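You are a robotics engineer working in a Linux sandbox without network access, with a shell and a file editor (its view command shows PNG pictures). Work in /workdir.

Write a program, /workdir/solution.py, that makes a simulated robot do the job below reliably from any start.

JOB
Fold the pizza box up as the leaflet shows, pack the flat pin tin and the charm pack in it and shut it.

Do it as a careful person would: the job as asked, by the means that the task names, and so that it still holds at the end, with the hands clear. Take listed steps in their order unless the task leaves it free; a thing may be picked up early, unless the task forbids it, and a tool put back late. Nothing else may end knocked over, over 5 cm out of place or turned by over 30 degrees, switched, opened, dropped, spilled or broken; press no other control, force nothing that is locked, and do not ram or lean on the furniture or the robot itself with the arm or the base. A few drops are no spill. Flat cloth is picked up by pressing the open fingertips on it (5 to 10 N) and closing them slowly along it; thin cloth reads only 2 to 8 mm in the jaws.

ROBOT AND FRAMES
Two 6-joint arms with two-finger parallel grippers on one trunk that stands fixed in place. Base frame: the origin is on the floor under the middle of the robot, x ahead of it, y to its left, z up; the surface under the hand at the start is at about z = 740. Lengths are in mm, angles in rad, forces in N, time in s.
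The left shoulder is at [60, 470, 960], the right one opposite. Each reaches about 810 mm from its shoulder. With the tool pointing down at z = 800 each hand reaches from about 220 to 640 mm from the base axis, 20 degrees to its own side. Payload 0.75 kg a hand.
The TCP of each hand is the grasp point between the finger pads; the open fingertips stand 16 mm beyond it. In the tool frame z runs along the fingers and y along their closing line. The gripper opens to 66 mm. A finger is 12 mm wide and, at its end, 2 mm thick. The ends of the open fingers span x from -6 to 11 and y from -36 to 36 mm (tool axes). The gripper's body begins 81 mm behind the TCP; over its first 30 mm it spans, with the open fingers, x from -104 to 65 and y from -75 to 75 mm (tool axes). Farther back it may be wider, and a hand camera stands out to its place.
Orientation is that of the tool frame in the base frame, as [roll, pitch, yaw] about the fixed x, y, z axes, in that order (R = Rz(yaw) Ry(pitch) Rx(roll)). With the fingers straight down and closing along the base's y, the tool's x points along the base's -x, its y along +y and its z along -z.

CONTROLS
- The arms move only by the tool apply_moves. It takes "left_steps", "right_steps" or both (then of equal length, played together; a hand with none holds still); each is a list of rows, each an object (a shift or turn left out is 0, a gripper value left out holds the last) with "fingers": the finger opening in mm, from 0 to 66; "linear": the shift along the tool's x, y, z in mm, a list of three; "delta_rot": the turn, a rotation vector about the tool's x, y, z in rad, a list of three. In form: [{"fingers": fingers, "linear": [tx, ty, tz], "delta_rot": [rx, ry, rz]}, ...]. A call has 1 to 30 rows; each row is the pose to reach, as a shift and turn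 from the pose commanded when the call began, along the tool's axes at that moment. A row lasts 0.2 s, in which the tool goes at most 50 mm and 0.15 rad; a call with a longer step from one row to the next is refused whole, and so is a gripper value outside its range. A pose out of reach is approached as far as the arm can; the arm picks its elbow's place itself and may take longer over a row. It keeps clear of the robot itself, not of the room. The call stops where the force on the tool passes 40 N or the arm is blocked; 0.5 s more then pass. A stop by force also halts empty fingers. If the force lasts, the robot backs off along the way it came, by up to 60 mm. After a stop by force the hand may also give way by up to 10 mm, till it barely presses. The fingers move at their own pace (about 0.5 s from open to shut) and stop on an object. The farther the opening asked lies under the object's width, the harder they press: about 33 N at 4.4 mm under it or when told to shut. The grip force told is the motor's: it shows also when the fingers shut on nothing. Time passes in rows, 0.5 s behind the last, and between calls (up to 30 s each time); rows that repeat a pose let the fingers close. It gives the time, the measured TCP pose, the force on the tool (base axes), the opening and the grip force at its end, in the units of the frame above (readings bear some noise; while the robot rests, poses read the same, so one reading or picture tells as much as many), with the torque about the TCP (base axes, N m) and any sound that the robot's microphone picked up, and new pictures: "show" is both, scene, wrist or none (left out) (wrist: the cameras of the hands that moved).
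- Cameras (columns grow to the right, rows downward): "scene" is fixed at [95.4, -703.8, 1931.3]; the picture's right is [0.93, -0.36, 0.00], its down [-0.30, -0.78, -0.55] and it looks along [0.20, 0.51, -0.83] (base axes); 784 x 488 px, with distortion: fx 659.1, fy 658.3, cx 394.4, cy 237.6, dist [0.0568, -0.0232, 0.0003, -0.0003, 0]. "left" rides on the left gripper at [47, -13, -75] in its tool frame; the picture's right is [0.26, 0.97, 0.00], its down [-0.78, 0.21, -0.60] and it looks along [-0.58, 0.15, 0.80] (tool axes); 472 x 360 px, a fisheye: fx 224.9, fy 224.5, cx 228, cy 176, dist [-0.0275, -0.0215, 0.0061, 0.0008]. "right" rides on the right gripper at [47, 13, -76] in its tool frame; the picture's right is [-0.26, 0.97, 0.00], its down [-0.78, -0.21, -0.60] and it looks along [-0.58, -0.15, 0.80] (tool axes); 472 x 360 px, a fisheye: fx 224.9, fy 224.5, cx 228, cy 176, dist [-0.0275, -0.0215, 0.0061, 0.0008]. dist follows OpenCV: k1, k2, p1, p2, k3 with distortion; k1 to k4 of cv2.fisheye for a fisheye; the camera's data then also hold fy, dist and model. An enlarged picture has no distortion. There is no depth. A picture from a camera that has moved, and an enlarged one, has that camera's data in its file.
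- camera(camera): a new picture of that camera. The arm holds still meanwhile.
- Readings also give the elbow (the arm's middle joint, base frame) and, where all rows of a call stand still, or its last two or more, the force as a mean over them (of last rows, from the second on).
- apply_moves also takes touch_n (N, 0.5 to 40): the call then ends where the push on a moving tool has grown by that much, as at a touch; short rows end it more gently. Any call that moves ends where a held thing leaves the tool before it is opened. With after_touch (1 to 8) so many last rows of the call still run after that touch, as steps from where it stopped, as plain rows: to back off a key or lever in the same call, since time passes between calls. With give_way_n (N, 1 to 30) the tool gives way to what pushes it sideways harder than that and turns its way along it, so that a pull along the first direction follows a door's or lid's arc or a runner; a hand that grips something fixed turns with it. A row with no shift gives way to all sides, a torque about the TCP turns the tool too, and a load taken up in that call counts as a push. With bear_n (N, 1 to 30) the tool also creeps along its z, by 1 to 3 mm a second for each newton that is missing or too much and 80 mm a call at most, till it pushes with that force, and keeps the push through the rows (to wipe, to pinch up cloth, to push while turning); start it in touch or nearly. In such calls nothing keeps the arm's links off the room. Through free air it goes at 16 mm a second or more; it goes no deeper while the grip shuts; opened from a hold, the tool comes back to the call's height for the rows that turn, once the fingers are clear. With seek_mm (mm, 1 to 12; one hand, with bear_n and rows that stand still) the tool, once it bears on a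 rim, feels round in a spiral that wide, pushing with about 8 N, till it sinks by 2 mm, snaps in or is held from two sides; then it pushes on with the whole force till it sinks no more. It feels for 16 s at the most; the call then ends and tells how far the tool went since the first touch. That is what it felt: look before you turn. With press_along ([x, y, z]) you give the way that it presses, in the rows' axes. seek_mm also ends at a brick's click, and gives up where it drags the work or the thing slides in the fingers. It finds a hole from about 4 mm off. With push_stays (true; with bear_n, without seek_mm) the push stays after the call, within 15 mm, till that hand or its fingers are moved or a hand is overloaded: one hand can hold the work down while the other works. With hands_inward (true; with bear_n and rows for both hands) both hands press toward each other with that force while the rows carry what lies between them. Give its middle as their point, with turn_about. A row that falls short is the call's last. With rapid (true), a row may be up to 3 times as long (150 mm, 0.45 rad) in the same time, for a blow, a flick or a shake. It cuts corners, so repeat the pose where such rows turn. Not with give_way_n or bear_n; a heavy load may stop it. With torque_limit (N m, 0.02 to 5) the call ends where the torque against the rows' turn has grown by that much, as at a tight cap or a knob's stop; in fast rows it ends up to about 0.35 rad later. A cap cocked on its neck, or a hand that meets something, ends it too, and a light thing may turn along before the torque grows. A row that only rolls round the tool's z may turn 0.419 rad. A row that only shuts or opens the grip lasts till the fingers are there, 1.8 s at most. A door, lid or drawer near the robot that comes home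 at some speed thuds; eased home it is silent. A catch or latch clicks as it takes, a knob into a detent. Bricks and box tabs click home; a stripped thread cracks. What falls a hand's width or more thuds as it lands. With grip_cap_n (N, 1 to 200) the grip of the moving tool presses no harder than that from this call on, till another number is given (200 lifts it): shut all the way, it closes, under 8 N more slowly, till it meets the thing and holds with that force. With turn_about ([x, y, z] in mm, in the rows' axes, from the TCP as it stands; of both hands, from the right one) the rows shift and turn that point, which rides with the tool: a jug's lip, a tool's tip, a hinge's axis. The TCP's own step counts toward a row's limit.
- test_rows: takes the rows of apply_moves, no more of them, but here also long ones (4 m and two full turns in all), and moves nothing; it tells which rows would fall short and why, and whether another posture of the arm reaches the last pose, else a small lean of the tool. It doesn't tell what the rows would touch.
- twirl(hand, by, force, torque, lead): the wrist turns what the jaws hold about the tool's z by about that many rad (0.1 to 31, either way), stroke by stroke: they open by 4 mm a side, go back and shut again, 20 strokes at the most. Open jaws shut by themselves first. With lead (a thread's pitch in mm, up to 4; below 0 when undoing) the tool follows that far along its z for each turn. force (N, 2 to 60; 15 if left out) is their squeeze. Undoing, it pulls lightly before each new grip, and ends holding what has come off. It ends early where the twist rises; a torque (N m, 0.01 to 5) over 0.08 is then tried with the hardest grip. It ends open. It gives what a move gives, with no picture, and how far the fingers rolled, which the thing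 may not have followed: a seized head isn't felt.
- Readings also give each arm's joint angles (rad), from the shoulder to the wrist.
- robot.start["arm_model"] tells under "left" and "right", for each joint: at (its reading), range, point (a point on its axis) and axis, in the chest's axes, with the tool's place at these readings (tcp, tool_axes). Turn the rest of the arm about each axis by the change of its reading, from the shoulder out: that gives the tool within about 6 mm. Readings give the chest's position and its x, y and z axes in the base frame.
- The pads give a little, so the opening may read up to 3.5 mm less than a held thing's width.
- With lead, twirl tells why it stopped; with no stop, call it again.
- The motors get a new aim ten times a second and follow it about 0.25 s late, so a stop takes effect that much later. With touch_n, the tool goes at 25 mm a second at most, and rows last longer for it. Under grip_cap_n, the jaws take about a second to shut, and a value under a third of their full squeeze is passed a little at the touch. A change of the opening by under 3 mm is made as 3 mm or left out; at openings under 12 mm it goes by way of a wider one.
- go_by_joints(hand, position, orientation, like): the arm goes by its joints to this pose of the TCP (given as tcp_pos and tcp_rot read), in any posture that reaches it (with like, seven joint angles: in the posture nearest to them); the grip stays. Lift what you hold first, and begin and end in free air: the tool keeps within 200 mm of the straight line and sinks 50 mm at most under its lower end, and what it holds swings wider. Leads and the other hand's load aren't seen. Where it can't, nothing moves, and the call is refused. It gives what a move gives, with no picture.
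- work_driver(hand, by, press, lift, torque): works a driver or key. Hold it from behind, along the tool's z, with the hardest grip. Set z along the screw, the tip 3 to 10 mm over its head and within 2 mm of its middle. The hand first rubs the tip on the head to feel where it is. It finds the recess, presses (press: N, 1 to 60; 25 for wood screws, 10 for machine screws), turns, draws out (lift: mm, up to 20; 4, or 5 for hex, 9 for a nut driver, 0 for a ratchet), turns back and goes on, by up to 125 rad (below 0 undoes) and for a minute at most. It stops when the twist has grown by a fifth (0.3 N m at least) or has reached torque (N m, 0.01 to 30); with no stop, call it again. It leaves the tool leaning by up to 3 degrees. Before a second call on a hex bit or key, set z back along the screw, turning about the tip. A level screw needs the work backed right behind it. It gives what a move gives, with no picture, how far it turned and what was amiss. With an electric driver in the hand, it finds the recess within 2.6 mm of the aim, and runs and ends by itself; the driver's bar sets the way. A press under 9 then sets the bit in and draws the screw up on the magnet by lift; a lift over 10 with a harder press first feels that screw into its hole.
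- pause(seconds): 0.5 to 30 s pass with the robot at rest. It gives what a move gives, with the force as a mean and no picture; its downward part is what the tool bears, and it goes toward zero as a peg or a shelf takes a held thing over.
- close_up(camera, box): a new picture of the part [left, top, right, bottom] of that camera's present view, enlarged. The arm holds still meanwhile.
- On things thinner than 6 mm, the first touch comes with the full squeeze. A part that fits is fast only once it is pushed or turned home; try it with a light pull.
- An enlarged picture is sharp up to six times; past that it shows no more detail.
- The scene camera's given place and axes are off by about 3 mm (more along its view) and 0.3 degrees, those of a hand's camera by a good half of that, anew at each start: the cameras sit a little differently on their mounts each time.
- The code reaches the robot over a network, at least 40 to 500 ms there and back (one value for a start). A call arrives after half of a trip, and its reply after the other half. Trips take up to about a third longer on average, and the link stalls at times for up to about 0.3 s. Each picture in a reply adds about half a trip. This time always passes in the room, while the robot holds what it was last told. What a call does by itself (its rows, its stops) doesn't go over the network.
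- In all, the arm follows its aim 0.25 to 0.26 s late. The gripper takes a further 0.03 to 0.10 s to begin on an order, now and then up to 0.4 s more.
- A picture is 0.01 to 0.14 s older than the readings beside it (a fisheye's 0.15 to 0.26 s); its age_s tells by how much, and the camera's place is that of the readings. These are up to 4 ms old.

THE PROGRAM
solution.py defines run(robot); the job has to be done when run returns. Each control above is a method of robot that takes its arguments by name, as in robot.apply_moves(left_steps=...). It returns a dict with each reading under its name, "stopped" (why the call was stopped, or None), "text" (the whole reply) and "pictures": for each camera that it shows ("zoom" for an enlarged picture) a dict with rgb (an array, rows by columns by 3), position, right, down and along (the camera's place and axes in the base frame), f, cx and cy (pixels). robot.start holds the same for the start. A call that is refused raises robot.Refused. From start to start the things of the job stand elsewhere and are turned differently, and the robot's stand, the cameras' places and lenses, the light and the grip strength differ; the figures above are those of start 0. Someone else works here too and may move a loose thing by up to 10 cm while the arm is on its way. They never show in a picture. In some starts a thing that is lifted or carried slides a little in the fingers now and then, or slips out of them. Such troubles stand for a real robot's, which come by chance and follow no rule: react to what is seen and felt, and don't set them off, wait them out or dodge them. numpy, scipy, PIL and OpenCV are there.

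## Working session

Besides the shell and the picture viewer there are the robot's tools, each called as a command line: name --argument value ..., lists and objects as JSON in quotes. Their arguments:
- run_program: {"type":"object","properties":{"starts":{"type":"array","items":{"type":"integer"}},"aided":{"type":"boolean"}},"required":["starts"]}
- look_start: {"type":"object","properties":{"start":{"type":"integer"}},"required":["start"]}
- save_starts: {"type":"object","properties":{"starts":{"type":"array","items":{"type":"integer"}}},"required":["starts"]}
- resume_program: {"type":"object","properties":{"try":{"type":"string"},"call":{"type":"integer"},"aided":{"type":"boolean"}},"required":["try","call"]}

Start 0 reads:
clock: 0.0
left_tcp_pos: [342.9, 240.2, 1067.0]
left_tcp_rot: [3.133, -0.009, 3.14]
left_wrist_force: [0.0, -1.0, 0.8]
left_wrist_torque: [-0.04, 0.02, 0.02]
left_opening: 65.9
left_grasp_force: 0.0
left_joint angles: [0.682, 0.026, 0.0, 1.517, -0.002, 1.613, 0.681]
left_elbow: [112.0, 428.1, 1258.1]
right_tcp_pos: [352.2, -31.1, 977.0]
right_tcp_rot: [-3.128, -0.009, -3.138]
right_wrist_force: [-0.2, -0.2, -0.3]
right_wrist_torque: [-0.02, 0.03, 0.01]
right_opening: 65.9
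right_grasp_force: 0.0
right_joint angles: [0.983, 0.661, 0.0, 0.853, 0.002, 1.642, 0.979]
right_elbow: [188.2, -276.9, 1160.0]
chest position: [0.1, -0.1, 960.1]
chest axes: [[1.0, -0.0002, 0.0], [0.0002, 1.0, 0.0], [0.0, 0.0, 1.0]]
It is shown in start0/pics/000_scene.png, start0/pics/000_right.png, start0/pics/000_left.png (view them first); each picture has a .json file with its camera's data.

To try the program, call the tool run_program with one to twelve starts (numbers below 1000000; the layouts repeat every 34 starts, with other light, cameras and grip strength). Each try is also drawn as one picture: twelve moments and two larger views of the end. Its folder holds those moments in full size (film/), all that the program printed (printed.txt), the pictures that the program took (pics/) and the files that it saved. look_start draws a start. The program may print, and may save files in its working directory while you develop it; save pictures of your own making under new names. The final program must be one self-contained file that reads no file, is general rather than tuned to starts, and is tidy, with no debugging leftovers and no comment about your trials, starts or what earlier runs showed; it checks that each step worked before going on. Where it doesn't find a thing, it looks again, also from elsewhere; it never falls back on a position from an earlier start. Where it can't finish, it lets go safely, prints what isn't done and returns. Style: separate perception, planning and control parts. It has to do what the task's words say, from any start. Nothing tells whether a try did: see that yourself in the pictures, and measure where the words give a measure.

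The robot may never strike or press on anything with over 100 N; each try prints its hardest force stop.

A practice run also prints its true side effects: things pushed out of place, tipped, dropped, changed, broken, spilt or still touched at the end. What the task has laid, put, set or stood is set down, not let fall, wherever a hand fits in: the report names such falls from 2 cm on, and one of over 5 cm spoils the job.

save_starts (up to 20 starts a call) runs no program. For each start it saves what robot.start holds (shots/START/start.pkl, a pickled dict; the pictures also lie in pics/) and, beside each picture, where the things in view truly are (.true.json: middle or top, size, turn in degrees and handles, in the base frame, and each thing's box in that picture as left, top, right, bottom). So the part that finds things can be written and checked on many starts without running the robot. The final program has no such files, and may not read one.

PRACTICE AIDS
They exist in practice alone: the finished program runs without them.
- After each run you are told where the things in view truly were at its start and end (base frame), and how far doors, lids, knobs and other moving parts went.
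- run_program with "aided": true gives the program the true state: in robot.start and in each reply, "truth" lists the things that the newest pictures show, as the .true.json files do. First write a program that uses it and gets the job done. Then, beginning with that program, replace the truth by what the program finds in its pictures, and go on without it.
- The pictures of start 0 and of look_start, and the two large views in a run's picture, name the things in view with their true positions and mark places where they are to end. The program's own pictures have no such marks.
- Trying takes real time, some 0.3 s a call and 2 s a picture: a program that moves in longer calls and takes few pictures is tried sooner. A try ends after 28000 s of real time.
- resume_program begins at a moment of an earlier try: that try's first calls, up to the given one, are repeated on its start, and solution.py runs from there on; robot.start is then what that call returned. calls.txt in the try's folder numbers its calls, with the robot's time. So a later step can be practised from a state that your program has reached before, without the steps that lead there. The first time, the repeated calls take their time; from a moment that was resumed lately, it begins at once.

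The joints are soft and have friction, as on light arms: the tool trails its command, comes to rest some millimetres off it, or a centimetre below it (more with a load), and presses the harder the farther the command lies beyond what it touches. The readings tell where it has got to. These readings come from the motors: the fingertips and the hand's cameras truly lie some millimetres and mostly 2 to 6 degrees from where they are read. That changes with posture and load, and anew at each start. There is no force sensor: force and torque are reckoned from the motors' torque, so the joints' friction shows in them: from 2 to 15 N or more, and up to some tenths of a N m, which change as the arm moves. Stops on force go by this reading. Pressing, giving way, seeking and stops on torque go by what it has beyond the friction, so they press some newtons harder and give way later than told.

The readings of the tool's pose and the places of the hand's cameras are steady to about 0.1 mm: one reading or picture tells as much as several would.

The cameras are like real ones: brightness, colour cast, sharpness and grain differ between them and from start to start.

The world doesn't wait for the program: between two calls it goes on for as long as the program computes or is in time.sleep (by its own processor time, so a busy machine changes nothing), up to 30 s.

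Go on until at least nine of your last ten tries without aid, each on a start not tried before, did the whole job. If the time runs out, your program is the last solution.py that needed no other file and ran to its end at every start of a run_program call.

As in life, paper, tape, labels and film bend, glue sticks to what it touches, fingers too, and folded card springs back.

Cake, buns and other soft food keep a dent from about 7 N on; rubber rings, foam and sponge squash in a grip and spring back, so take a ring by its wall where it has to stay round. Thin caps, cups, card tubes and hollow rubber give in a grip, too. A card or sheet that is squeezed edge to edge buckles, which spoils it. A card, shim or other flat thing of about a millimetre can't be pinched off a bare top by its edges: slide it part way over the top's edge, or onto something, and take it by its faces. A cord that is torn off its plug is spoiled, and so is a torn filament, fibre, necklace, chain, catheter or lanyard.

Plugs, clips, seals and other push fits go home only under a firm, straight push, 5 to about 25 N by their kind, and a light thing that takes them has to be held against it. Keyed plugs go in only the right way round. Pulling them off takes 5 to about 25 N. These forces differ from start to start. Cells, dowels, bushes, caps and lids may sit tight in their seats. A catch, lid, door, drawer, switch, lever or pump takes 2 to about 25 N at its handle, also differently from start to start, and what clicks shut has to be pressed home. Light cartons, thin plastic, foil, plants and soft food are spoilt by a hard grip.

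```bash
cd /workdir; ls -laR . | head -50; cat start0/pics/*.json
```

```text
.:
total 16
drwxr-xr-x  4 agent agent 4096 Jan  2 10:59 .
drwxr-xr-x 22 root  root  4096 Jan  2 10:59 ..
drwxr-xr-x  2 agent agent 4096 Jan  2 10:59 pics
drwxr-xr-x  3 agent agent 4096 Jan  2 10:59 start0

./pics:
total 8
drwxr-xr-x 2 agent agent 4096 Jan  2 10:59 .
drwxr-xr-x 4 agent agent 4096 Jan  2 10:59 ..

./start0:
total 12
drwxr-xr-x 3 agent agent 4096 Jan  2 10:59 .
drwxr-xr-x 4 agent agent 4096 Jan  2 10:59 ..
drwxr-xr-x 2 agent agent 4096 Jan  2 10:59 pics

./start0/pics:
total 1076
drwxr-xr-x 2 agent agent   4096 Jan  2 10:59 .
drwxr-xr-x 3 agent agent   4096 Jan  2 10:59 ..
-rw-r--r-- 1 agent agent    273 Jan  1  1970 000_left.json
-rw-r--r-- 1 agent agent 283038 Jan  1  1970 000_left.png
-rw-r--r-- 1 agent agent    275 Jan  1  1970 000_right.json
-rw-r--r-- 1 agent agent 265164 Jan  1  1970 000_right.png
-rw-r--r-- 1 agent agent    274 Jan  1  1970 000_scene.json
-rw-r--r-- 1 agent agent 527151 Jan  1  1970 000_scene.png
{"position": [295.4, 227.2, 1143.0], "right": [-0.2554, 0.9668, 0.0102], "down": [0.7816, 0.2002, 0.5908], "along": [0.5691, 0.1588, -0.8067], "f": 224.9, "cx": 228.0, "cy": 176.0, "fy": 224.5, "dist": [-0.0275, -0.0215, 0.0061, 0.0008], "model": "fisheye", "age_s": 0.196}{"position": [305.0, -17.3, 1053.0], "right": [0.2531, 0.9673, -0.0171], "down": [0.7825, -0.1943, 0.5915], "along": [0.5689, -0.1631, -0.8061], "f": 224.9, "cx": 228.0, "cy": 176.0, "fy": 224.5, "dist": [-0.0275, -0.0215, 0.0061, 0.0008], "model": "fisheye", "age_s": 0.217}{"position": [95.4, -703.8, 1931.3], "right": [0.9344, -0.3563, 0.0], "down": [-0.2975, -0.7802, -0.5503], "along": [0.1961, 0.5141, -0.835], "f": 659.1, "cx": 394.4, "cy": 237.6, "fy": 658.3, "dist": [0.0568, -0.0232, 0.0003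, -0.0003, 0], "model": "radial", "age_s": 0.112}
```

View /workdir/start0/pics/000_scene.png

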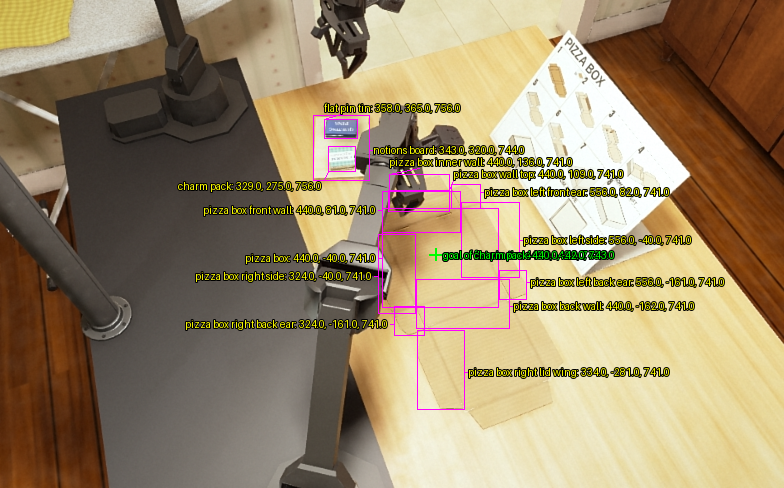

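View /workdir/start0/pics/000_right.png

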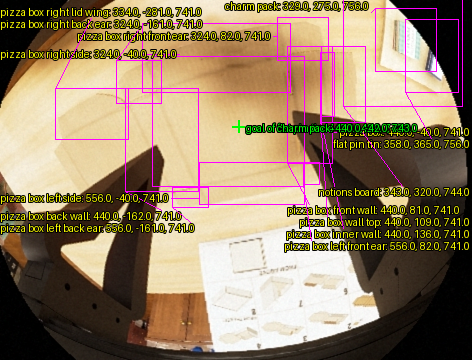

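View /workdir/start0/pics/000_left.png

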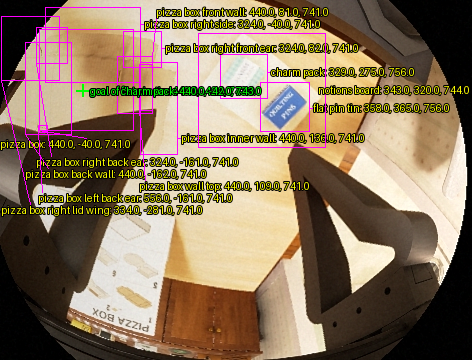

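save_starts --starts '[0,1,2,3,4,5,6,7,8,9,10,11,12,13,14,15,16,17,18,19]'

```text
shots/0: start.pkl, pics/000_scene.true.json, pics/000_right.true.json, pics/000_left.true.json
shots/1: start.pkl, pics/000_scene.true.json, pics/000_right.true.json, pics/000_left.true.json
shots/2: start.pkl, pics/000_scene.true.json, pics/000_right.true.json, pics/000_left.true.json
shots/3: start.pkl, pics/000_scene.true.json, pics/000_right.true.json, pics/000_left.true.json
shots/4: start.pkl, pics/000_scene.true.json, pics/000_right.true.json, pics/000_left.true.json
shots/5: start.pkl, pics/000_scene.true.json, pics/000_right.true.json, pics/000_left.true.json
shots/6: start.pkl, pics/000_scene.true.json, pics/000_right.true.json, pics/000_left.true.json
shots/7: start.pkl, pics/000_scene.true.json, pics/000_right.true.json, pics/000_left.true.json
shots/8: start.pkl, pics/000_scene.true.json, pics/000_right.true.json, pics/000_left.true.json
shots/9: start.pkl, pics/000_scene.true.json, pics/000_right.true.json, pics/000_left.true.json
shots/10: start.pkl, pics/000_scene.true.json, pics/000_right.true.json, pics/000_left.true.json
shots/11: start.pkl, pics/000_scene.true.json, pics/000_right.true.json, pics/000_left.true.json
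shots/12: start.pkl, pics/000_scene.true.json, pics/000_right.true.json, pics/000_left.true.json
shots/13: start.pkl, pics/000_scene.true.json, pics/000_right.true.json, pics/000_left.true.json
shots/14: start.pkl, pics/000_scene.true.json, pics/000_right.true.json, pics/000_left.true.json
shots/15: start.pkl, pics/000_scene.true.json, pics/000_right.true.json, pics/000_left.true.json
shots/16: start.pkl, pics/000_scene.true.json, pics/000_right.true.json, pics/000_left.true.json
shots/17: start.pkl, pics/000_scene.true.json, pics/000_right.true.json, pics/000_left.true.json
shots/18: start.pkl, pics/000_scene.true.json, pics/000_right.true.json, pics/000_left.true.json
shots/19: start.pkl, pics/000_scene.true.json, pics/000_right.true.json, pics/000_left.true.json
```

```bash
cd /workdir; nproc; free -g; python3 -V; python3 -c "import cv2, numpy, scipy; print(cv2.__version__, numpy.__version__, scipy.__version__)"; pip list 2>/dev/null
```

```text
2
               total        used        free      shared  buff/cache   available
Mem:               3           0           3           0           0           3
Swap:              0           0           0
Python 3.13.15
4.12.0 2.3.5 1.16.1
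```

```bash
cd /workdir; ls -R shots/0; cat shots/0/pics/000_scene.true.json; echo; python3 -c "
import pickle
d=pickle.load(open('shots/0/start.pkl','rb'))
for k,v in d.items():
    if k=='pictures':
        for kk,vv in v.items(): print(kk,{a:(b if a!='rgb' else b.shape) for a,b in vv.items()})
    else: print(k,repr(v))
"
```

```text
shots/0:
pics
start.pkl

shots/0/pics:
000_left.json
000_left.png
000_left.true.json
000_right.json
000_right.png
000_right.true.json
000_scene.json
000_scene.png
000_scene.true.json
{"time_s": 0.0, "things": [{"name": "pizza box", "centre": [440.0, -40.0, 741.0], "size": [183.0, 193.0, 3.0], "yaw": 180.0, "tilt": 0, "foot_top_z": [740.0, 743.0], "box": [382, 208, 498, 307]}, {"name": "flat pin tin", "centre": [358.0, 365.0, 756.0], "size": [75.0, 48.0, 16.0], "yaw": 158.0, "tilt": 0, "foot_top_z": [748.0, 764.0], "box": [324, 119, 357, 138]}, {"name": "pizza box inside", "top": [440.0, -42.0, 743.0], "size": [156.0, 156.0], "yaw": 180.0}, {"name": "charm pack", "centre": [329.0, 275.0, 756.0], "size": [57.0, 57.0, 16.0], "yaw": 167.0, "tilt": 0, "foot_top_z": [748.0, 764.0], "box": [328, 146, 355, 171]}, {"name": "pizza box right side", "centre": [324.0, -40.0, 741.0], "moves": "turns", "axis": [0.0, 1.0, 0.0], "pivot": [348.0, -40.0, 741.0], "now": 0.0, "shut_open": [90.0, 0.0], "box": [378, 234, 415, 313]}, {"name": "pizza box right front ear", "centre": [324.0, 82.0, 741.0], "handles": [[328.0, 105.0, 741.0]], "moves": "turns", "axis": [1.0, 0.0, 0.0], "pivot": [323.0, 53.0, 741.0], "now": -0.0, "shut_open": [90.0, 0.0]}, {"name": "pizza box right back ear", "centre": [324.0, -161.0, 741.0], "handles": [[328.0, -182.0, 741.0]], "moves": "turns", "axis": [-1.0, 0.0, 0.0], "pivot": [323.0, -134.0, 741.0], "now": 0.0, "shut_open": [90.0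, 0.0], "box": [394, 306, 424, 335]}, {"name": "pizza box front wall", "centre": [440.0, 81.0, 741.0], "moves": "turns", "axis": [1.0, 0.0, 0.0], "pivot": [440.0, 56.0, 741.0], "now": -0.0, "shut_open": [90.0, 0.0], "box": [382, 191, 460, 232]}, {"name": "pizza box back wall", "centre": [440.0, -162.0, 741.0], "moves": "turns", "axis": [-1.0, 0.0, 0.0], "pivot": [440.0, -137.0, 741.0], "now": -0.0, "shut_open": [90.0, 0.0], "box": [416, 279, 509, 328]}, {"name": "pizza box wall top", "centre": [440.0, 109.0, 741.0], "moves": "turns", "axis": [1.0, 0.0, 0.0], "pivot": [440.0, 105.0, 741.0], "now": -0.0, "shut_open": [90.0, 0.0], "box": [388, 190, 449, 211]}, {"name": "pizza box inner wall", "centre": [440.0, 136.0, 741.0], "handles": [[440.0, 152.0, 741.0]], "moves": "turns", "axis": [1.0, 0.0, 0.0], "pivot": [440.0, 112.0, 741.0], "now": 0.0, "shut_open": [90.0, 0.0], "box": [389, 174, 449, 208]}, {"name": "pizza box left side", "centre": [556.0, -40.0, 741.0], "moves": "turns", "axis": [0.0, -1.0, 0.0], "pivot": [531.0, -40.0, 741.0], "now": 0.0, "shut_open": [90.0, 0.0], "box": [461, 202, 519, 277]}, {"name": "pizza box left front ear", "centre": [556.0, 82.0, 741.0], "handles": [[546.0, 105.0, 741.0]], "moves": "turns", "axis": [1.0, 0.0, 0.0], "pivot": [557.0, 53.0, 741.0], "now": -0.0, "shut_open": [90.0, 0.0], "box": [451, 184, 480, 208]}, {"name": "notions board", "centre": [343.0, 320.0, 744.0], "size": [130.0, 190.0, 8.0], "yaw": 162.0, "tilt": 0, "foot_top_z": [740.0, 748.0], "box": [313, 115, 369, 180]}, {"name": "pizza box left back ear", "centre": [556.0, -161.0, 741.0], "handles": [[546.0, -182.0, 741.0]], "moves": "turns", "axis": [-1.0, 0.0, 0.0], "pivot": [557.0, -134.0, 741.0], "now": 0.0, "shut_open": [90.0, 0.0], "box": [499, 270, 526, 299]}, {"name":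 "pizza box right lid wing", "centre": [334.0, -281.0, 741.0], "handles": [[320.0, -292.0, 741.0]], "moves": "turns", "axis": [0.0, 1.0, 0.0], "pivot": [353.0, -278.0, 741.0], "now": 0.0, "shut_open": [90.0, 0.0], "box": [417, 330, 464, 409]}]}
stopped None
text 'clock: 0.0\nleft_tcp_pos: [342.9, 240.2, 1067.0]\nleft_tcp_rot: [3.133, -0.009, 3.14]\nleft_wrist_force: [0.0, -1.0, 0.8]\nleft_wrist_torque: [-0.04, 0.02, 0.02]\nleft_opening: 65.9\nleft_grasp_force: 0.0\nleft_joint angles: [0.682, 0.026, 0.0, 1.517, -0.002, 1.613, 0.681]\nleft_elbow: [112.0, 428.1, 1258.1]\nright_tcp_pos: [352.2, -31.1, 977.0]\nright_tcp_rot: [-3.128, -0.009, -3.138]\nright_wrist_force: [-0.2, -0.2, -0.3]\nright_wrist_torque: [-0.02, 0.03, 0.01]\nright_opening: 65.9\nright_grasp_force: 0.0\nright_joint angles: [0.983, 0.661, 0.0, 0.853, 0.002, 1.642, 0.979]\nright_elbow: [188.2, -276.9, 1160.0]\nchest position: [0.1, -0.1, 960.1]\nchest axes: [[1.0, -0.0002, 0.0], [0.0002, 1.0, 0.0], [0.0, 0.0, 1.0]]'
clock 0.0
left_tcp_pos [342.9, 240.2, 1067.0]
left_tcp_rot [3.133, -0.009, 3.14]
left_wrist_force [0.0, -1.0, 0.8]
left_wrist_torque [-0.04, 0.02, 0.02]
left_opening 65.9
left_grasp_force 0.0
left_joint angles [0.682, 0.026, 0.0, 1.517, -0.002, 1.613, 0.681]
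left_elbow [112.0, 428.1, 1258.1]
right_tcp_pos [352.2, -31.1, 977.0]
right_tcp_rot [-3.128, -0.009, -3.138]
right_wrist_force [-0.2, -0.2, -0.3]
right_wrist_torque [-0.02, 0.03, 0.01]
right_opening 65.9
right_grasp_force 0.0
right_joint angles [0.983, 0.661, 0.0, 0.853, 0.002, 1.642, 0.979]
right_elbow [188.2, -276.9, 1160.0]
chest position [0.1, -0.1, 960.1]
chest axes [[1.0, -0.0002, 0.0], [0.0002, 1.0, 0.0], [0.0, 0.0, 1.0]]
scene {'position': array([  95.4, -703.8, 1931.3]), 'right': array([ 0.9344, -0.3563,  0.    ]), 'down': array([-0.2975, -0.7802, -0.5503]), 'along': array([ 0.1961,  0.5141, -0.835 ]), 'f': 659.1, 'cx': 394.4, 'cy': 237.6, 'fy': 658.3, 'dist': array([ 0.0568, -0.0232,  0.0003, -0.0003,  0.    ]), 'model': 'radial', 'age_s': 0.112, 'rgb': (488, 784, 3)}
right {'position': array([ 305. ,  -17.3, 1053. ]), 'right': array([ 0.2531,  0.9673, -0.0171]), 'down': array([ 0.7825, -0.1943,  0.5915]), 'along': array([ 0.5689, -0.1631, -0.8061]), 'f': 224.9, 'cx': 228.0, 'cy': 176.0, 'fy': 224.5, 'dist': array([-0.0275, -0.0215,  0.0061,  0.0008]), 'model': 'fisheye', 'age_s': 0.217, 'rgb': (360, 472, 3)}
left {'position': array([ 295.4,  227.2, 1143. ]), 'right': array([-0.2554,  0.9668,  0.0102]), 'down': array([0.7816, 0.2002, 0.5908]), 'along': array([ 0.5691,  0.1588, -0.8067]), 'f': 224.9, 'cx': 228.0, 'cy': 176.0, 'fy': 224.5, 'dist': array([-0.0275, -0.0215,  0.0061,  0.0008]), 'model': 'fisheye', 'age_s': 0.196, 'rgb': (360, 472, 3)}
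arm_model {'left': {'at': [0.68312, 0.02548, 0.00017, 1.51704, -0.00105, 1.61234, 0.68155], 'range': [[-3.05433, 3.05433], [-1.81514, 1.22173], [0.0, 0.0], [0.03491, 3.10669], [-3.05433, 3.05433], [-1.8326, 2.19911], [-3.05433, 3.05433]], 'point': [[60.0, 470.0, -48.0], [60.0, 470.0, 0.0], [60.0, 470.0, 0.0], [112.1, 427.6, 298.4], [267.2, 301.4, 304.0], [344.7, 238.3, 306.8], [343.7, 239.3, 202.1]], 'axis': [[0.0, 0.0, -1.0], [0.6312, 0.7756, 0.0], [0.0, 0.0, 0.0], [0.6312, 0.7756, 0.0], [-0.7753, 0.631, -0.0282], [0.6312, 0.7756, 0.001], [0.0097, -0.0092, 0.9999]], 'slides': [False, False, False, False, False, False, False], 'tcp': [342.8, 240.1, 107.1], 'tool_axes': [[-1.0, 0.0007, 0.0089], [0.0008, 1.0, 0.0092], [-0.0089, 0.0092, -0.9999]]}, 'right': {'at': [0.98314, 0.66183, 0.0, 0.85382, 0.00087, 1.64305, 0.97948], 'range': [[-3.05433, 3.05433], [-1.81514, 1.22173], [0.0, 0.0], [0.03491, 3.10669], [-3.05433, 3.05433], [-1.8326, 2.19911], [-3.05433, 3.05433]], 'point': [[60.0, -470.0, -48.1], [60.0, -470.0, 0.0], [60.0, -470.0, 0.0], [188.3, -277.4, 200.0], [299.0, -111.2, 211.1], [354.3, -28.1, 216.6], [353.2, -29.6, 111.8]], 'axis': [[0.0, 0.0, 1.0], [-0.8323, 0.5544, 0.0], [0.0, 0.0, 0.0], [-0.8323, 0.5544, 0.0], [0.5535, 0.831, 0.0551], [-0.8323, 0.5543, 0.0009], [-0.0103, -0.0138, -0.9999]], 'slides': [False, False, False, False, False, False, False], 'tcp': [352.3, -30.9, 16.8], 'tool_axes': [[-1.0, -0.0029, 0.0095], [-0.003, 0.9999, -0.0137], [-0.0095, -0.0138, -0.9999]]}}
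```

save_starts --starts '[20,21,22,23,24,25,26,27,28,29,30,31,32,33]'

```text
shots/20: start.pkl, pics/000_scene.true.json, pics/000_right.true.json, pics/000_left.true.json
shots/21: start.pkl, pics/000_scene.true.json, pics/000_right.true.json, pics/000_left.true.json
shots/22: start.pkl, pics/000_scene.true.json, pics/000_right.true.json, pics/000_left.true.json
shots/23: start.pkl, pics/000_scene.true.json, pics/000_right.true.json, pics/000_left.true.json
shots/24: start.pkl, pics/000_scene.true.json, pics/000_right.true.json, pics/000_left.true.json
shots/25: start.pkl, pics/000_scene.true.json, pics/000_right.true.json, pics/000_left.true.json
shots/26: start.pkl, pics/000_scene.true.json, pics/000_right.true.json, pics/000_left.true.json
shots/27: start.pkl, pics/000_scene.true.json, pics/000_right.true.json, pics/000_left.true.json
shots/28: start.pkl, pics/000_scene.true.json, pics/000_right.true.json, pics/000_left.true.json
shots/29: start.pkl, pics/000_scene.true.json, pics/000_right.true.json, pics/000_left.true.json
shots/30: start.pkl, pics/000_scene.true.json, pics/000_right.true.json, pics/000_left.true.json
shots/31: start.pkl, pics/000_scene.true.json, pics/000_right.true.json, pics/000_left.true.json
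shots/32: start.pkl, pics/000_scene.true.json, pics/000_right.true.json, pics/000_left.true.json
shots/33: start.pkl, pics/000_scene.true.json, pics/000_right.true.json, pics/000_left.true.json
```

```bash
cd /workdir; cat > solution.py <<'E'
import numpy as np
from PIL import Image
def run(robot):
    for i,b in enumerate([[480,20,730,280],[520,30,640,140],[490,90,610,200],[570,80,690,190],[530,160,650,280],[600,120,720,240],[360,160,560,300],[360,280,570,440]]):
        r=robot.close_up(camera='scene',box=b)
        print(r['text'])
        print(r.keys())
        p=r['pictures']['zoom']
        print({k:(v if k!='rgb' else v.shape) for k,v in p.items()})
E
python3 - <<'E'
import json,glob
from PIL import Image
for s in range(34):
    d=json.load(open(f'shots/{s}/pics/000_scene.true.json'))
    c=json.load(open(f'shots/{s}/pics/000_scene.json'))
    print(s,c['position'],[(t['name'],t.get('centre'),t['size'],t['yaw']) for t in d['things'] if 'size' in t and 'inside' not in t['name']])
ims=[Image.open(f'shots/{s}/pics/000_scene.png') for s in range(12)]
W=Image.new('RGB',(784*3,488*4))
for i,im in enumerate(ims): W.paste(im,(784*(i%3),488*(i//3)))
W.save('m0.png')
E
```

```text
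0 [95.4, -703.8, 1931.3] [('pizza box', [440.0, -40.0, 741.0], [183.0, 193.0, 3.0], 180.0), ('flat pin tin', [358.0, 365.0, 756.0], [75.0, 48.0, 16.0], 158.0), ('charm pack', [329.0, 275.0, 756.0], [57.0, 57.0, 16.0], 167.0), ('notions board', [343.0, 320.0, 744.0], [130.0, 190.0, 8.0], 162.0)]
1 [337.9, 741.8, 1382.2] [('pizza box', [440.0, -90.0, 741.0], [183.0, 193.0, 3.0], -180.0), ('flat pin tin', [515.0, 228.0, 756.0], [75.0, 48.0, 16.0], 45.0), ('charm pack', [444.0, 290.0, 756.0], [57.0, 57.0, 16.0], 54.0), ('notions board', [480.0, 259.0, 744.0], [130.0, 190.0, 8.0], 49.0)]
2 [24.0, 473.1, 1567.5] [('pizza box', [390.0, -90.0, 741.0], [183.0, 193.0, 3.0], -180.0), ('flat pin tin', [387.0, 286.0, 756.0], [75.0, 48.0, 16.0], 161.0), ('charm pack', [363.0, 196.0, 756.0], [57.0, 57.0, 16.0], 170.0), ('notions board', [375.0, 241.0, 744.0], [130.0, 190.0, 8.0], 165.0)]
3 [123.9, -807.1, 1435.3] [('pizza box', [390.0, -140.0, 741.0], [183.0, 193.0, 3.0], -180.0), ('flat pin tin', [345.0, 209.0, 756.0], [75.0, 48.0, 16.0], -109.0), ('charm pack', [436.0, 185.0, 756.0], [57.0, 57.0, 16.0], -100.0), ('notions board', [390.0, 197.0, 744.0], [130.0, 190.0, 8.0], -105.0)]
4 [136.6, -637.7, 1556.1] [('pizza box', [490.0, -40.0, 741.0], [183.0, 193.0, 3.0], 180.0), ('flat pin tin', [386.0, 271.0, 756.0], [75.0, 48.0, 16.0], -85.0), ('charm pack', [479.0, 286.0, 756.0], [57.0, 57.0, 16.0], -76.0), ('notions board', [432.0, 279.0, 744.0], [130.0, 190.0, 8.0], -81.0)]
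5 [-61.0, -746.1, 1891.9] [('pizza box', [440.0, -140.0, 741.0], [183.0, 193.0, 3.0], 180.0), ('flat pin tin', [447.0, 266.0, 756.0], [75.0, 48.0, 16.0], 148.0), ('charm pack', [403.0, 183.0, 756.0], [57.0, 57.0, 16.0], 157.0), ('notions board', [425.0, 224.0, 744.0], [130.0, 190.0, 8.0], 152.0)]
6 [-115.1, 446.8, 1456.0] [('pizza box', [390.0, -90.0, 741.0], [183.0, 193.0, 3.0], -180.0), ('flat pin tin', [320.0, 224.0, 756.0], [75.0, 48.0, 16.0], -109.0), ('charm pack', [410.0, 200.0, 756.0], [57.0, 57.0, 16.0], -100.0), ('notions board', [365.0, 212.0, 744.0], [130.0, 190.0, 8.0], -105.0)]
7 [-153.9, 394.5, 1389.2] [('pizza box', [440.0, -140.0, 741.0], [183.0, 193.0, 3.0], 180.0), ('flat pin tin', [423.0, 274.0, 756.0], [75.0, 48.0, 16.0], -168.0), ('charm pack', [448.0, 183.0, 756.0], [57.0, 57.0, 16.0], -159.0)]
8 [299.6, -762.1, 1513.1] [('pizza box', [390.0, -140.0, 741.0], [183.0, 193.0, 3.0], 180.0), ('flat pin tin', [430.0, 236.0, 756.0], [75.0, 48.0, 16.0], 176.0), ('charm pack', [430.0, 142.0, 756.0], [57.0, 57.0, 16.0], -175.0), ('notions board', [430.0, 189.0, 744.0], [130.0, 190.0, 8.0], -180.0)]
9 [111.7, -783.7, 1431.0] [('pizza box', [440.0, -90.0, 741.0], [183.0, 193.0, 3.0], -180.0), ('flat pin tin', [435.0, 209.0, 756.0], [75.0, 48.0, 16.0], 30.0), ('charm pack', [383.0, 287.0, 756.0], [57.0, 57.0, 16.0], 39.0), ('notions board', [409.0, 248.0, 744.0], [130.0, 190.0, 8.0], 34.0)]
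10 [258.2, -843.0, 1354.9] [('pizza box', [390.0, -90.0, 741.0], [183.0, 193.0, 3.0], 180.0), ('flat pin tin', [307.0, 198.0, 756.0], [75.0, 48.0, 16.0], -19.0), ('charm pack', [332.0, 289.0, 756.0], [57.0, 57.0, 16.0], -10.0), ('notions board', [320.0, 243.0, 744.0], [130.0, 190.0, 8.0], -15.0)]
11 [-922.1, -1256.4, 2135.5] [('pizza box', [390.0, -90.0, 741.0], [183.0, 193.0, 3.0], -180.0), ('flat pin tin', [467.0, 228.0, 756.0], [75.0, 48.0, 16.0], 9.0), ('charm pack', [446.0, 319.0, 756.0], [57.0, 57.0, 16.0], 18.0), ('notions board', [457.0, 274.0, 744.0], [130.0, 190.0, 8.0], 13.0)]
12 [156.6, -615.0, 1568.0] [('pizza box', [390.0, -40.0, 741.0], [183.0, 193.0, 3.0], 180.0), ('flat pin tin', [295.0, 274.0, 756.0], [75.0, 48.0, 16.0], -19.0), ('charm pack', [319.0, 365.0, 756.0], [57.0, 57.0, 16.0], -10.0), ('notions board', [307.0, 320.0, 744.0], [130.0, 190.0, 8.0], -15.0)]
13 [92.5, -803.9, 1347.5] [('pizza box', [390.0, -90.0, 741.0], [183.0, 193.0, 3.0], -180.0), ('flat pin tin', [478.0, 235.0, 756.0], [75.0, 48.0, 16.0], 79.0), ('charm pack', [385.0, 247.0, 756.0], [57.0, 57.0, 16.0], 88.0), ('notions board', [432.0, 241.0, 744.0], [130.0, 190.0, 8.0], 83.0)]
14 [280.4, -665.0, 1609.6] [('pizza box', [440.0, -140.0, 741.0], [183.0, 193.0, 3.0], 180.0), ('flat pin tin', [510.0, 189.0, 756.0], [75.0, 48.0, 16.0], -29.0), ('charm pack', [550.0, 274.0, 756.0], [57.0, 57.0, 16.0], -20.0), ('notions board', [530.0, 231.0, 744.0], [130.0, 190.0, 8.0], -25.0)]
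15 [5.9, 730.8, 1744.2] [('pizza box', [390.0, -90.0, 741.0], [183.0, 193.0, 3.0], 180.0), ('flat pin tin', [503.0, 258.0, 756.0], [75.0, 48.0, 16.0], 107.0), ('charm pack', [415.0, 224.0, 756.0], [57.0, 57.0, 16.0], 116.0)]
16 [330.3, -720.7, 1545.5] [('pizza box', [440.0, -90.0, 741.0], [183.0, 193.0, 3.0], -180.0), ('flat pin tin', [412.0, 294.0, 756.0], [75.0, 48.0, 16.0], 153.0), ('charm pack', [375.0, 208.0, 756.0], [57.0, 57.0, 16.0], 162.0), ('notions board', [394.0, 251.0, 744.0], [130.0, 190.0, 8.0], 157.0)]
17 [-376.1, 543.7, 1709.3] [('pizza box', [390.0, -90.0, 741.0], [183.0, 193.0, 3.0], -180.0), ('flat pin tin', [416.0, 234.0, 756.0], [75.0, 48.0, 16.0], 15.0), ('charm pack', [386.0, 323.0, 756.0], [57.0, 57.0, 16.0], 24.0), ('notions board', [401.0, 278.0, 744.0], [130.0, 190.0, 8.0], 19.0)]
18 [236.6, -743.5, 1534.0] [('pizza box', [390.0, -140.0, 741.0], [183.0, 193.0, 3.0], 180.0), ('flat pin tin', [393.0, 244.0, 756.0], [75.0, 48.0, 16.0], 137.0), ('charm pack', [334.0, 171.0, 756.0], [57.0, 57.0, 16.0], 146.0), ('notions board', [364.0, 207.0, 744.0], [130.0, 190.0, 8.0], 141.0)]
19 [476.9, -880.7, 1378.5] [('pizza box', [440.0, -140.0, 741.0], [183.0, 193.0, 3.0], 180.0), ('flat pin tin', [403.0, 229.0, 756.0], [75.0, 48.0, 16.0], -120.0), ('charm pack', [487.0, 188.0, 756.0], [57.0, 57.0, 16.0], -111.0), ('notions board', [445.0, 209.0, 744.0], [130.0, 190.0, 8.0], -116.0)]
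20 [194.8, -822.9, 1498.0] [('pizza box', [440.0, -140.0, 741.0], [183.0, 193.0, 3.0], 180.0), ('flat pin tin', [329.0, 186.0, 756.0], [75.0, 48.0, 16.0], -75.0), ('charm pack', [417.0, 217.0, 756.0], [57.0, 57.0, 16.0], -66.0), ('notions board', [373.0, 201.0, 744.0], [130.0, 190.0, 8.0], -71.0)]
21 [431.8, 675.7, 1439.3] [('pizza box', [390.0, -140.0, 741.0], [183.0, 193.0, 3.0], 180.0), ('flat pin tin', [457.0, 183.0, 756.0], [75.0, 48.0, 16.0], -13.0), ('charm pack', [472.0, 276.0, 756.0], [57.0, 57.0, 16.0], -4.0), ('notions board', [464.0, 229.0, 744.0], [130.0, 190.0, 8.0], -9.0)]
22 [415.1, 589.5, 1567.7] [('pizza box', [440.0, -40.0, 741.0], [183.0, 193.0, 3.0], -180.0), ('flat pin tin', [493.0, 300.0, 756.0], [75.0, 48.0, 16.0], -125.0), ('charm pack', [574.0, 252.0, 756.0], [57.0, 57.0, 16.0], -116.0), ('notions board', [533.0, 276.0, 744.0], [130.0, 190.0, 8.0], -121.0)]
23 [-177.5, -986.1, 2111.8] [('pizza box', [440.0, -40.0, 741.0], [183.0, 193.0, 3.0], -180.0), ('flat pin tin', [344.0, 293.0, 756.0], [75.0, 48.0, 16.0], -42.0), ('charm pack', [401.0, 367.0, 756.0], [57.0, 57.0, 16.0], -33.0), ('notions board', [372.0, 330.0, 744.0], [130.0, 190.0, 8.0], -38.0)]
24 [408.7, -626.5, 1580.9] [('pizza box', [390.0, -40.0, 741.0], [183.0, 193.0, 3.0], 180.0), ('flat pin tin', [404.0, 375.0, 756.0], [75.0, 48.0, 16.0], -177.0), ('charm pack', [415.0, 282.0, 756.0], [57.0, 57.0, 16.0], -168.0), ('notions board', [409.0, 328.0, 744.0], [130.0, 190.0, 8.0], -173.0)]
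25 [-261.2, 185.9, 1373.8] [('pizza box', [440.0, -140.0, 741.0], [183.0, 193.0, 3.0], 180.0), ('flat pin tin', [333.0, 183.0, 756.0], [75.0, 48.0, 16.0], -88.0), ('charm pack', [426.0, 192.0, 756.0], [57.0, 57.0, 16.0], -79.0), ('notions board', [380.0, 188.0, 744.0], [130.0, 190.0, 8.0], -84.0)]
26 [239.4, -567.0, 1583.0] [('pizza box', [440.0, -40.0, 741.0], [183.0, 193.0, 3.0], -180.0), ('flat pin tin', [446.0, 371.0, 756.0], [75.0, 48.0, 16.0], 160.0), ('charm pack', [420.0, 281.0, 756.0], [57.0, 57.0, 16.0], 169.0), ('notions board', [433.0, 326.0, 744.0], [130.0, 190.0, 8.0], 164.0)]
27 [-109.2, -1009.7, 1550.6] [('pizza box', [390.0, -90.0, 741.0], [183.0, 193.0, 3.0], 180.0), ('flat pin tin', [434.0, 212.0, 756.0], [75.0, 48.0, 16.0], -87.0), ('charm pack', [527.0, 223.0, 756.0], [57.0, 57.0, 16.0], -78.0), ('notions board', [480.0, 217.0, 744.0], [130.0, 190.0, 8.0], -83.0)]
28 [201.8, 644.3, 1501.5] [('pizza box', [490.0, -40.0, 741.0], [183.0, 193.0, 3.0], 180.0), ('flat pin tin', [548.0, 324.0, 756.0], [75.0, 48.0, 16.0], 93.0), ('charm pack', [455.0, 312.0, 756.0], [57.0, 57.0, 16.0], 102.0)]
29 [407.9, 664.0, 1399.9] [('pizza box', [390.0, -90.0, 741.0], [183.0, 193.0, 3.0], 180.0), ('flat pin tin', [515.0, 238.0, 756.0], [75.0, 48.0, 16.0], 97.0), ('charm pack', [423.0, 221.0, 756.0], [57.0, 57.0, 16.0], 106.0), ('notions board', [469.0, 230.0, 744.0], [130.0, 190.0, 8.0], 101.0)]
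30 [124.0, 556.6, 1610.0] [('pizza box', [390.0, 10.0, 741.0], [183.0, 193.0, 3.0], 180.0), ('flat pin tin', [351.0, 332.0, 756.0], [75.0, 48.0, 16.0], -80.0), ('charm pack', [442.0, 355.0, 756.0], [57.0, 57.0, 16.0], -71.0), ('notions board', [397.0, 344.0, 744.0], [130.0, 190.0, 8.0], -76.0)]
31 [335.9, -763.8, 1398.5] [('pizza box', [440.0, -40.0, 741.0], [183.0, 193.0, 3.0], 180.0), ('flat pin tin', [352.0, 299.0, 756.0], [75.0, 48.0, 16.0], -63.0), ('charm pack', [432.0, 348.0, 756.0], [57.0, 57.0, 16.0], -54.0), ('notions board', [392.0, 324.0, 744.0], [130.0, 190.0, 8.0], -59.0)]
32 [98.6, 481.7, 1625.6] [('pizza box', [390.0, -90.0, 741.0], [183.0, 193.0, 3.0], -180.0), ('flat pin tin', [443.0, 258.0, 756.0], [75.0, 48.0, 16.0], 75.0), ('charm pack', [351.0, 275.0, 756.0], [57.0, 57.0, 16.0], 84.0), ('notions board', [397.0, 267.0, 744.0], [130.0, 190.0, 8.0], 79.0)]
33 [-116.6, -1297.4, 1849.7] [('pizza box', [390.0, -90.0, 741.0], [183.0, 193.0, 3.0], -180.0), ('flat pin tin', [438.0, 211.0, 756.0], [75.0, 48.0, 16.0], -90.0), ('charm pack', [532.0, 217.0, 756.0], [57.0, 57.0, 16.0], -81.0), ('notions board', [485.0, 214.0, 744.0], [130.0, 190.0, 8.0], -86.0)]
```

run_program --starts '[0]'

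```text
start 0: the program ran to its end; ended at 4 s after 8 calls; force stops 0; side effects: none; picture: runs/003_start0/film.png
truly, at the start (base frame, mm): pizza box middle [440.0, -40.0, 741.0], turned 180.0 degrees; flat pin tin middle [358.0, 365.0, 756.0], turned 158.0 degrees; pizza box inside top [440.0, -42.0, 743.0], turned 180.0 degrees; charm pack middle [329.0, 275.0, 756.0], turned 167.0 degrees; pizza box right side middle [324.0, -40.0, 741.0], turned to 0.0 degrees (shut 90.0, open 0.0); pizza box right front ear middle [324.0, 82.0, 741.0], turned to -0.0 degrees (shut 90.0, open 0.0); pizza box right back ear middle [324.0, -161.0, 741.0], turned to 0.0 degrees (shut 90.0, open 0.0); pizza box front wall middle [440.0, 81.0, 741.0], turned to -0.0 degrees (shut 90.0, open 0.0); pizza box back wall middle [440.0, -162.0, 741.0], turned to -0.0 degrees (shut 90.0, open 0.0); pizza box wall top middle [440.0, 109.0, 741.0], turned to -0.0 degrees (shut 90.0, open 0.0); pizza box inner wall middle [440.0, 136.0, 741.0], turned to 0.0 degrees (shut 90.0, open 0.0); pizza box left side middle [556.0, -40.0, 741.0], turned to 0.0 degrees (shut 90.0, open 0.0); pizza box left front ear middle [556.0, 82.0, 741.0], turned to -0.0 degrees (shut 90.0, open 0.0); notions board middle [343.0, 320.0, 744.0], turned 162.0 degrees; pizza box left back ear middle [556.0, -161.0, 741.0], turned to 0.0 degrees (shut 90.0, open 0.0); pizza box right lid wing middle [334.0, -281.0, 741.0], turned to 0.0 degrees (shut 90.0, open 0.0)
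truly, at the end (base frame, mm): pizza box middle [440.0, -40.0, 741.0], turned 180.0 degrees; flat pin tin middle [358.0, 365.0, 756.0], turned 158.0 degrees; pizza box inside top [440.0, -42.0, 743.0], turned 180.0 degrees; charm pack middle [329.0, 275.0, 756.0], turned 167.0 degrees; pizza box right side middle [324.0, -40.0, 741.0], turned to 0.0 degrees (shut 90.0, open 0.0); pizza box right front ear middle [324.0, 82.0, 741.0], turned to -0.0 degrees (shut 90.0, open 0.0); pizza box right back ear middle [324.0, -161.0, 741.0], turned to 0.0 degrees (shut 90.0, open 0.0); pizza box front wall middle [440.0, 81.0, 741.0], turned to -0.0 degrees (shut 90.0, open 0.0); pizza box back wall middle [440.0, -162.0, 741.0], turned to -0.0 degrees (shut 90.0, open 0.0); pizza box wall top middle [440.0, 109.0, 741.0], turned to -0.0 degrees (shut 90.0, open 0.0); pizza box inner wall middle [440.0, 136.0, 741.0], turned to 0.0 degrees (shut 90.0, open 0.0); pizza box left side middle [556.0, -40.0, 741.0], turned to 0.0 degrees (shut 90.0, open 0.0); pizza box left front ear middle [556.0, 82.0, 741.0], turned to -0.0 degrees (shut 90.0, open 0.0); notions board middle [343.0, 320.0, 744.0], turned 162.0 degrees; pizza box left back ear middle [556.0, -161.0, 741.0], turned to 0.0 degrees (shut 90.0, open 0.0); pizza box right lid wing middle [334.0, -281.0, 741.0], turned to 0.0 degrees (shut 90.0, open 0.0)
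truly, parts that move: pizza box right side turns from 90 (shut) to 0 (open) degrees: 0 at the start, 0 to 0 on the way, 0 at the end; pizza box right front ear turns from 90 (shut) to 0 (open) degrees: -0 at the start, -0 to -0 on the way, -0 at the end; pizza box right back ear turns from 90 (shut) to 0 (open) degrees: 0 at the start, 0 to 0 on the way, 0 at the end; pizza box front wall turns from 90 (shut) to 0 (open) degrees: -0 at the start, -0 to -0 on the way, -0 at the end; pizza box back wall turns from 90 (shut) to 0 (open) degrees: -0 at the start, -0 to -0 on the way, -0 at the end; pizza box wall top turns from 90 (shut) to 0 (open) degrees: -0 at the start, -0 to -0 on the way, -0 at the end; pizza box inner wall turns from 90 (shut) to 0 (open) degrees: 0 at the start, 0 to 0 on the way, 0 at the end; pizza box left side turns from 90 (shut) to 0 (open) degrees: 0 at the start, 0 to 0 on the way, 0 at the end
), 'along': array([ 0.1961,  0.5141, -0.835 ]), 'f': 2938.1, 'cx': -429.2, 'cy': 920.4, 'age_s': 0.07, 'rgb': (488, 784, 3)}
4.45 times; it has an f, cx and cy of its own
dict_keys(['stopped', 'text', '4.45 times; it has an f, cx and cy of its own', 'pictures'])
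{'position': array([  95.4, -703.8, 1931.3]), 'right': array([ 0.9344, -0.3563,  0.    ]), 'down': array([-0.2975, -0.7802, -0.5503]), 'along': array([ 0.1961,  0.5141, -0.835 ]), 'f': 2931.5, 'cx': -296.7, 'cy': 654.7, 'age_s': 0.119, 'rgb': (488, 784, 3)}
4.45 times; it has an f, cx and cy of its own
dict_keys(['stopped', 'text', '4.45 times; it has an f, cx and cy of its own', 'pictures'])
{'position': array([  95.4, -703.8, 1931.3]), 'right': array([ 0.9344, -0.3563,  0.    ]), 'down': array([-0.2975, -0.7802, -0.5503]), 'along': array([ 0.1961,  0.5141, -0.835 ]), 'f': 2935.9, 'cx': -648.5, 'cy': 698.5, 'age_s': 0.122, 'rgb': (488, 784, 3)}
4.08 times; it has an f, cx and cy of its own
dict_keys(['stopped', 'text', '4.08 times; it has an f, cx and cy of its own', 'pictures'])
{'position': array([  95.4, -703.8, 1931.3]), 'right': array([ 0.9344, -0.3563,  0.    ]), 'down': array([-0.2975, -0.7802, -0.5503]), 'along': array([ 0.1961,  0.5141, -0.835 ]), 'f': 2686.6, 'cx': -400.8, 'cy': 315.7, 'age_s': 0.114, 'rgb': (488, 784, 3)}
4.09 times; it has an f, cx and cy of its own
dict_keys(['stopped', 'text', '4.09 times; it has an f, cx and cy of its own', 'pictures'])
{'position': array([  95.4, -703.8, 1931.3]), 'right': array([ 0.9344, -0.3563,  0.    ]), 'down': array([-0.2975, -0.7802, -0.5503]), 'along': array([ 0.1961,  0.5141, -0.835 ]), 'f': 2695.7, 'cx': -683.9, 'cy': 478.6, 'age_s': 0.106, 'rgb': (488, 784, 3)}
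3.49 times; it has an f, cx and cy of its own
dict_keys(['stopped', 'text', '3.49 times; it has an f, cx and cy of its own', 'pictures'])
{'position': array([  95.4, -703.8, 1931.3]), 'right': array([ 0.9344, -0.3563,  0.    ]), 'down': array([-0.2975, -0.7802, -0.5503]), 'along': array([ 0.1961,  0.5141, -0.835 ]), 'f': 2297.8, 'cx': 164.2, 'cy': 270.5, 'age_s': 0.061, 'rgb': (488, 784, 3)}
3.07 times; it has an f, cx and cy of its own
dict_keys(['stopped', 'text', '3.07 times; it has an f, cx and cy of its own', 'pictures'])
{'position': array([  95.4, -703.8, 1931.3]), 'right': array([ 0.9344, -0.3563,  0.    ]), 'down': array([-0.2975, -0.7802, -0.5503]), 'along': array([ 0.1961,  0.5141, -0.835 ]), 'f': 2020.8, 'cx': 176.5, 'cy': -129.7, 'age_s': 0.074, 'rgb': (488, 784, 3)}
```

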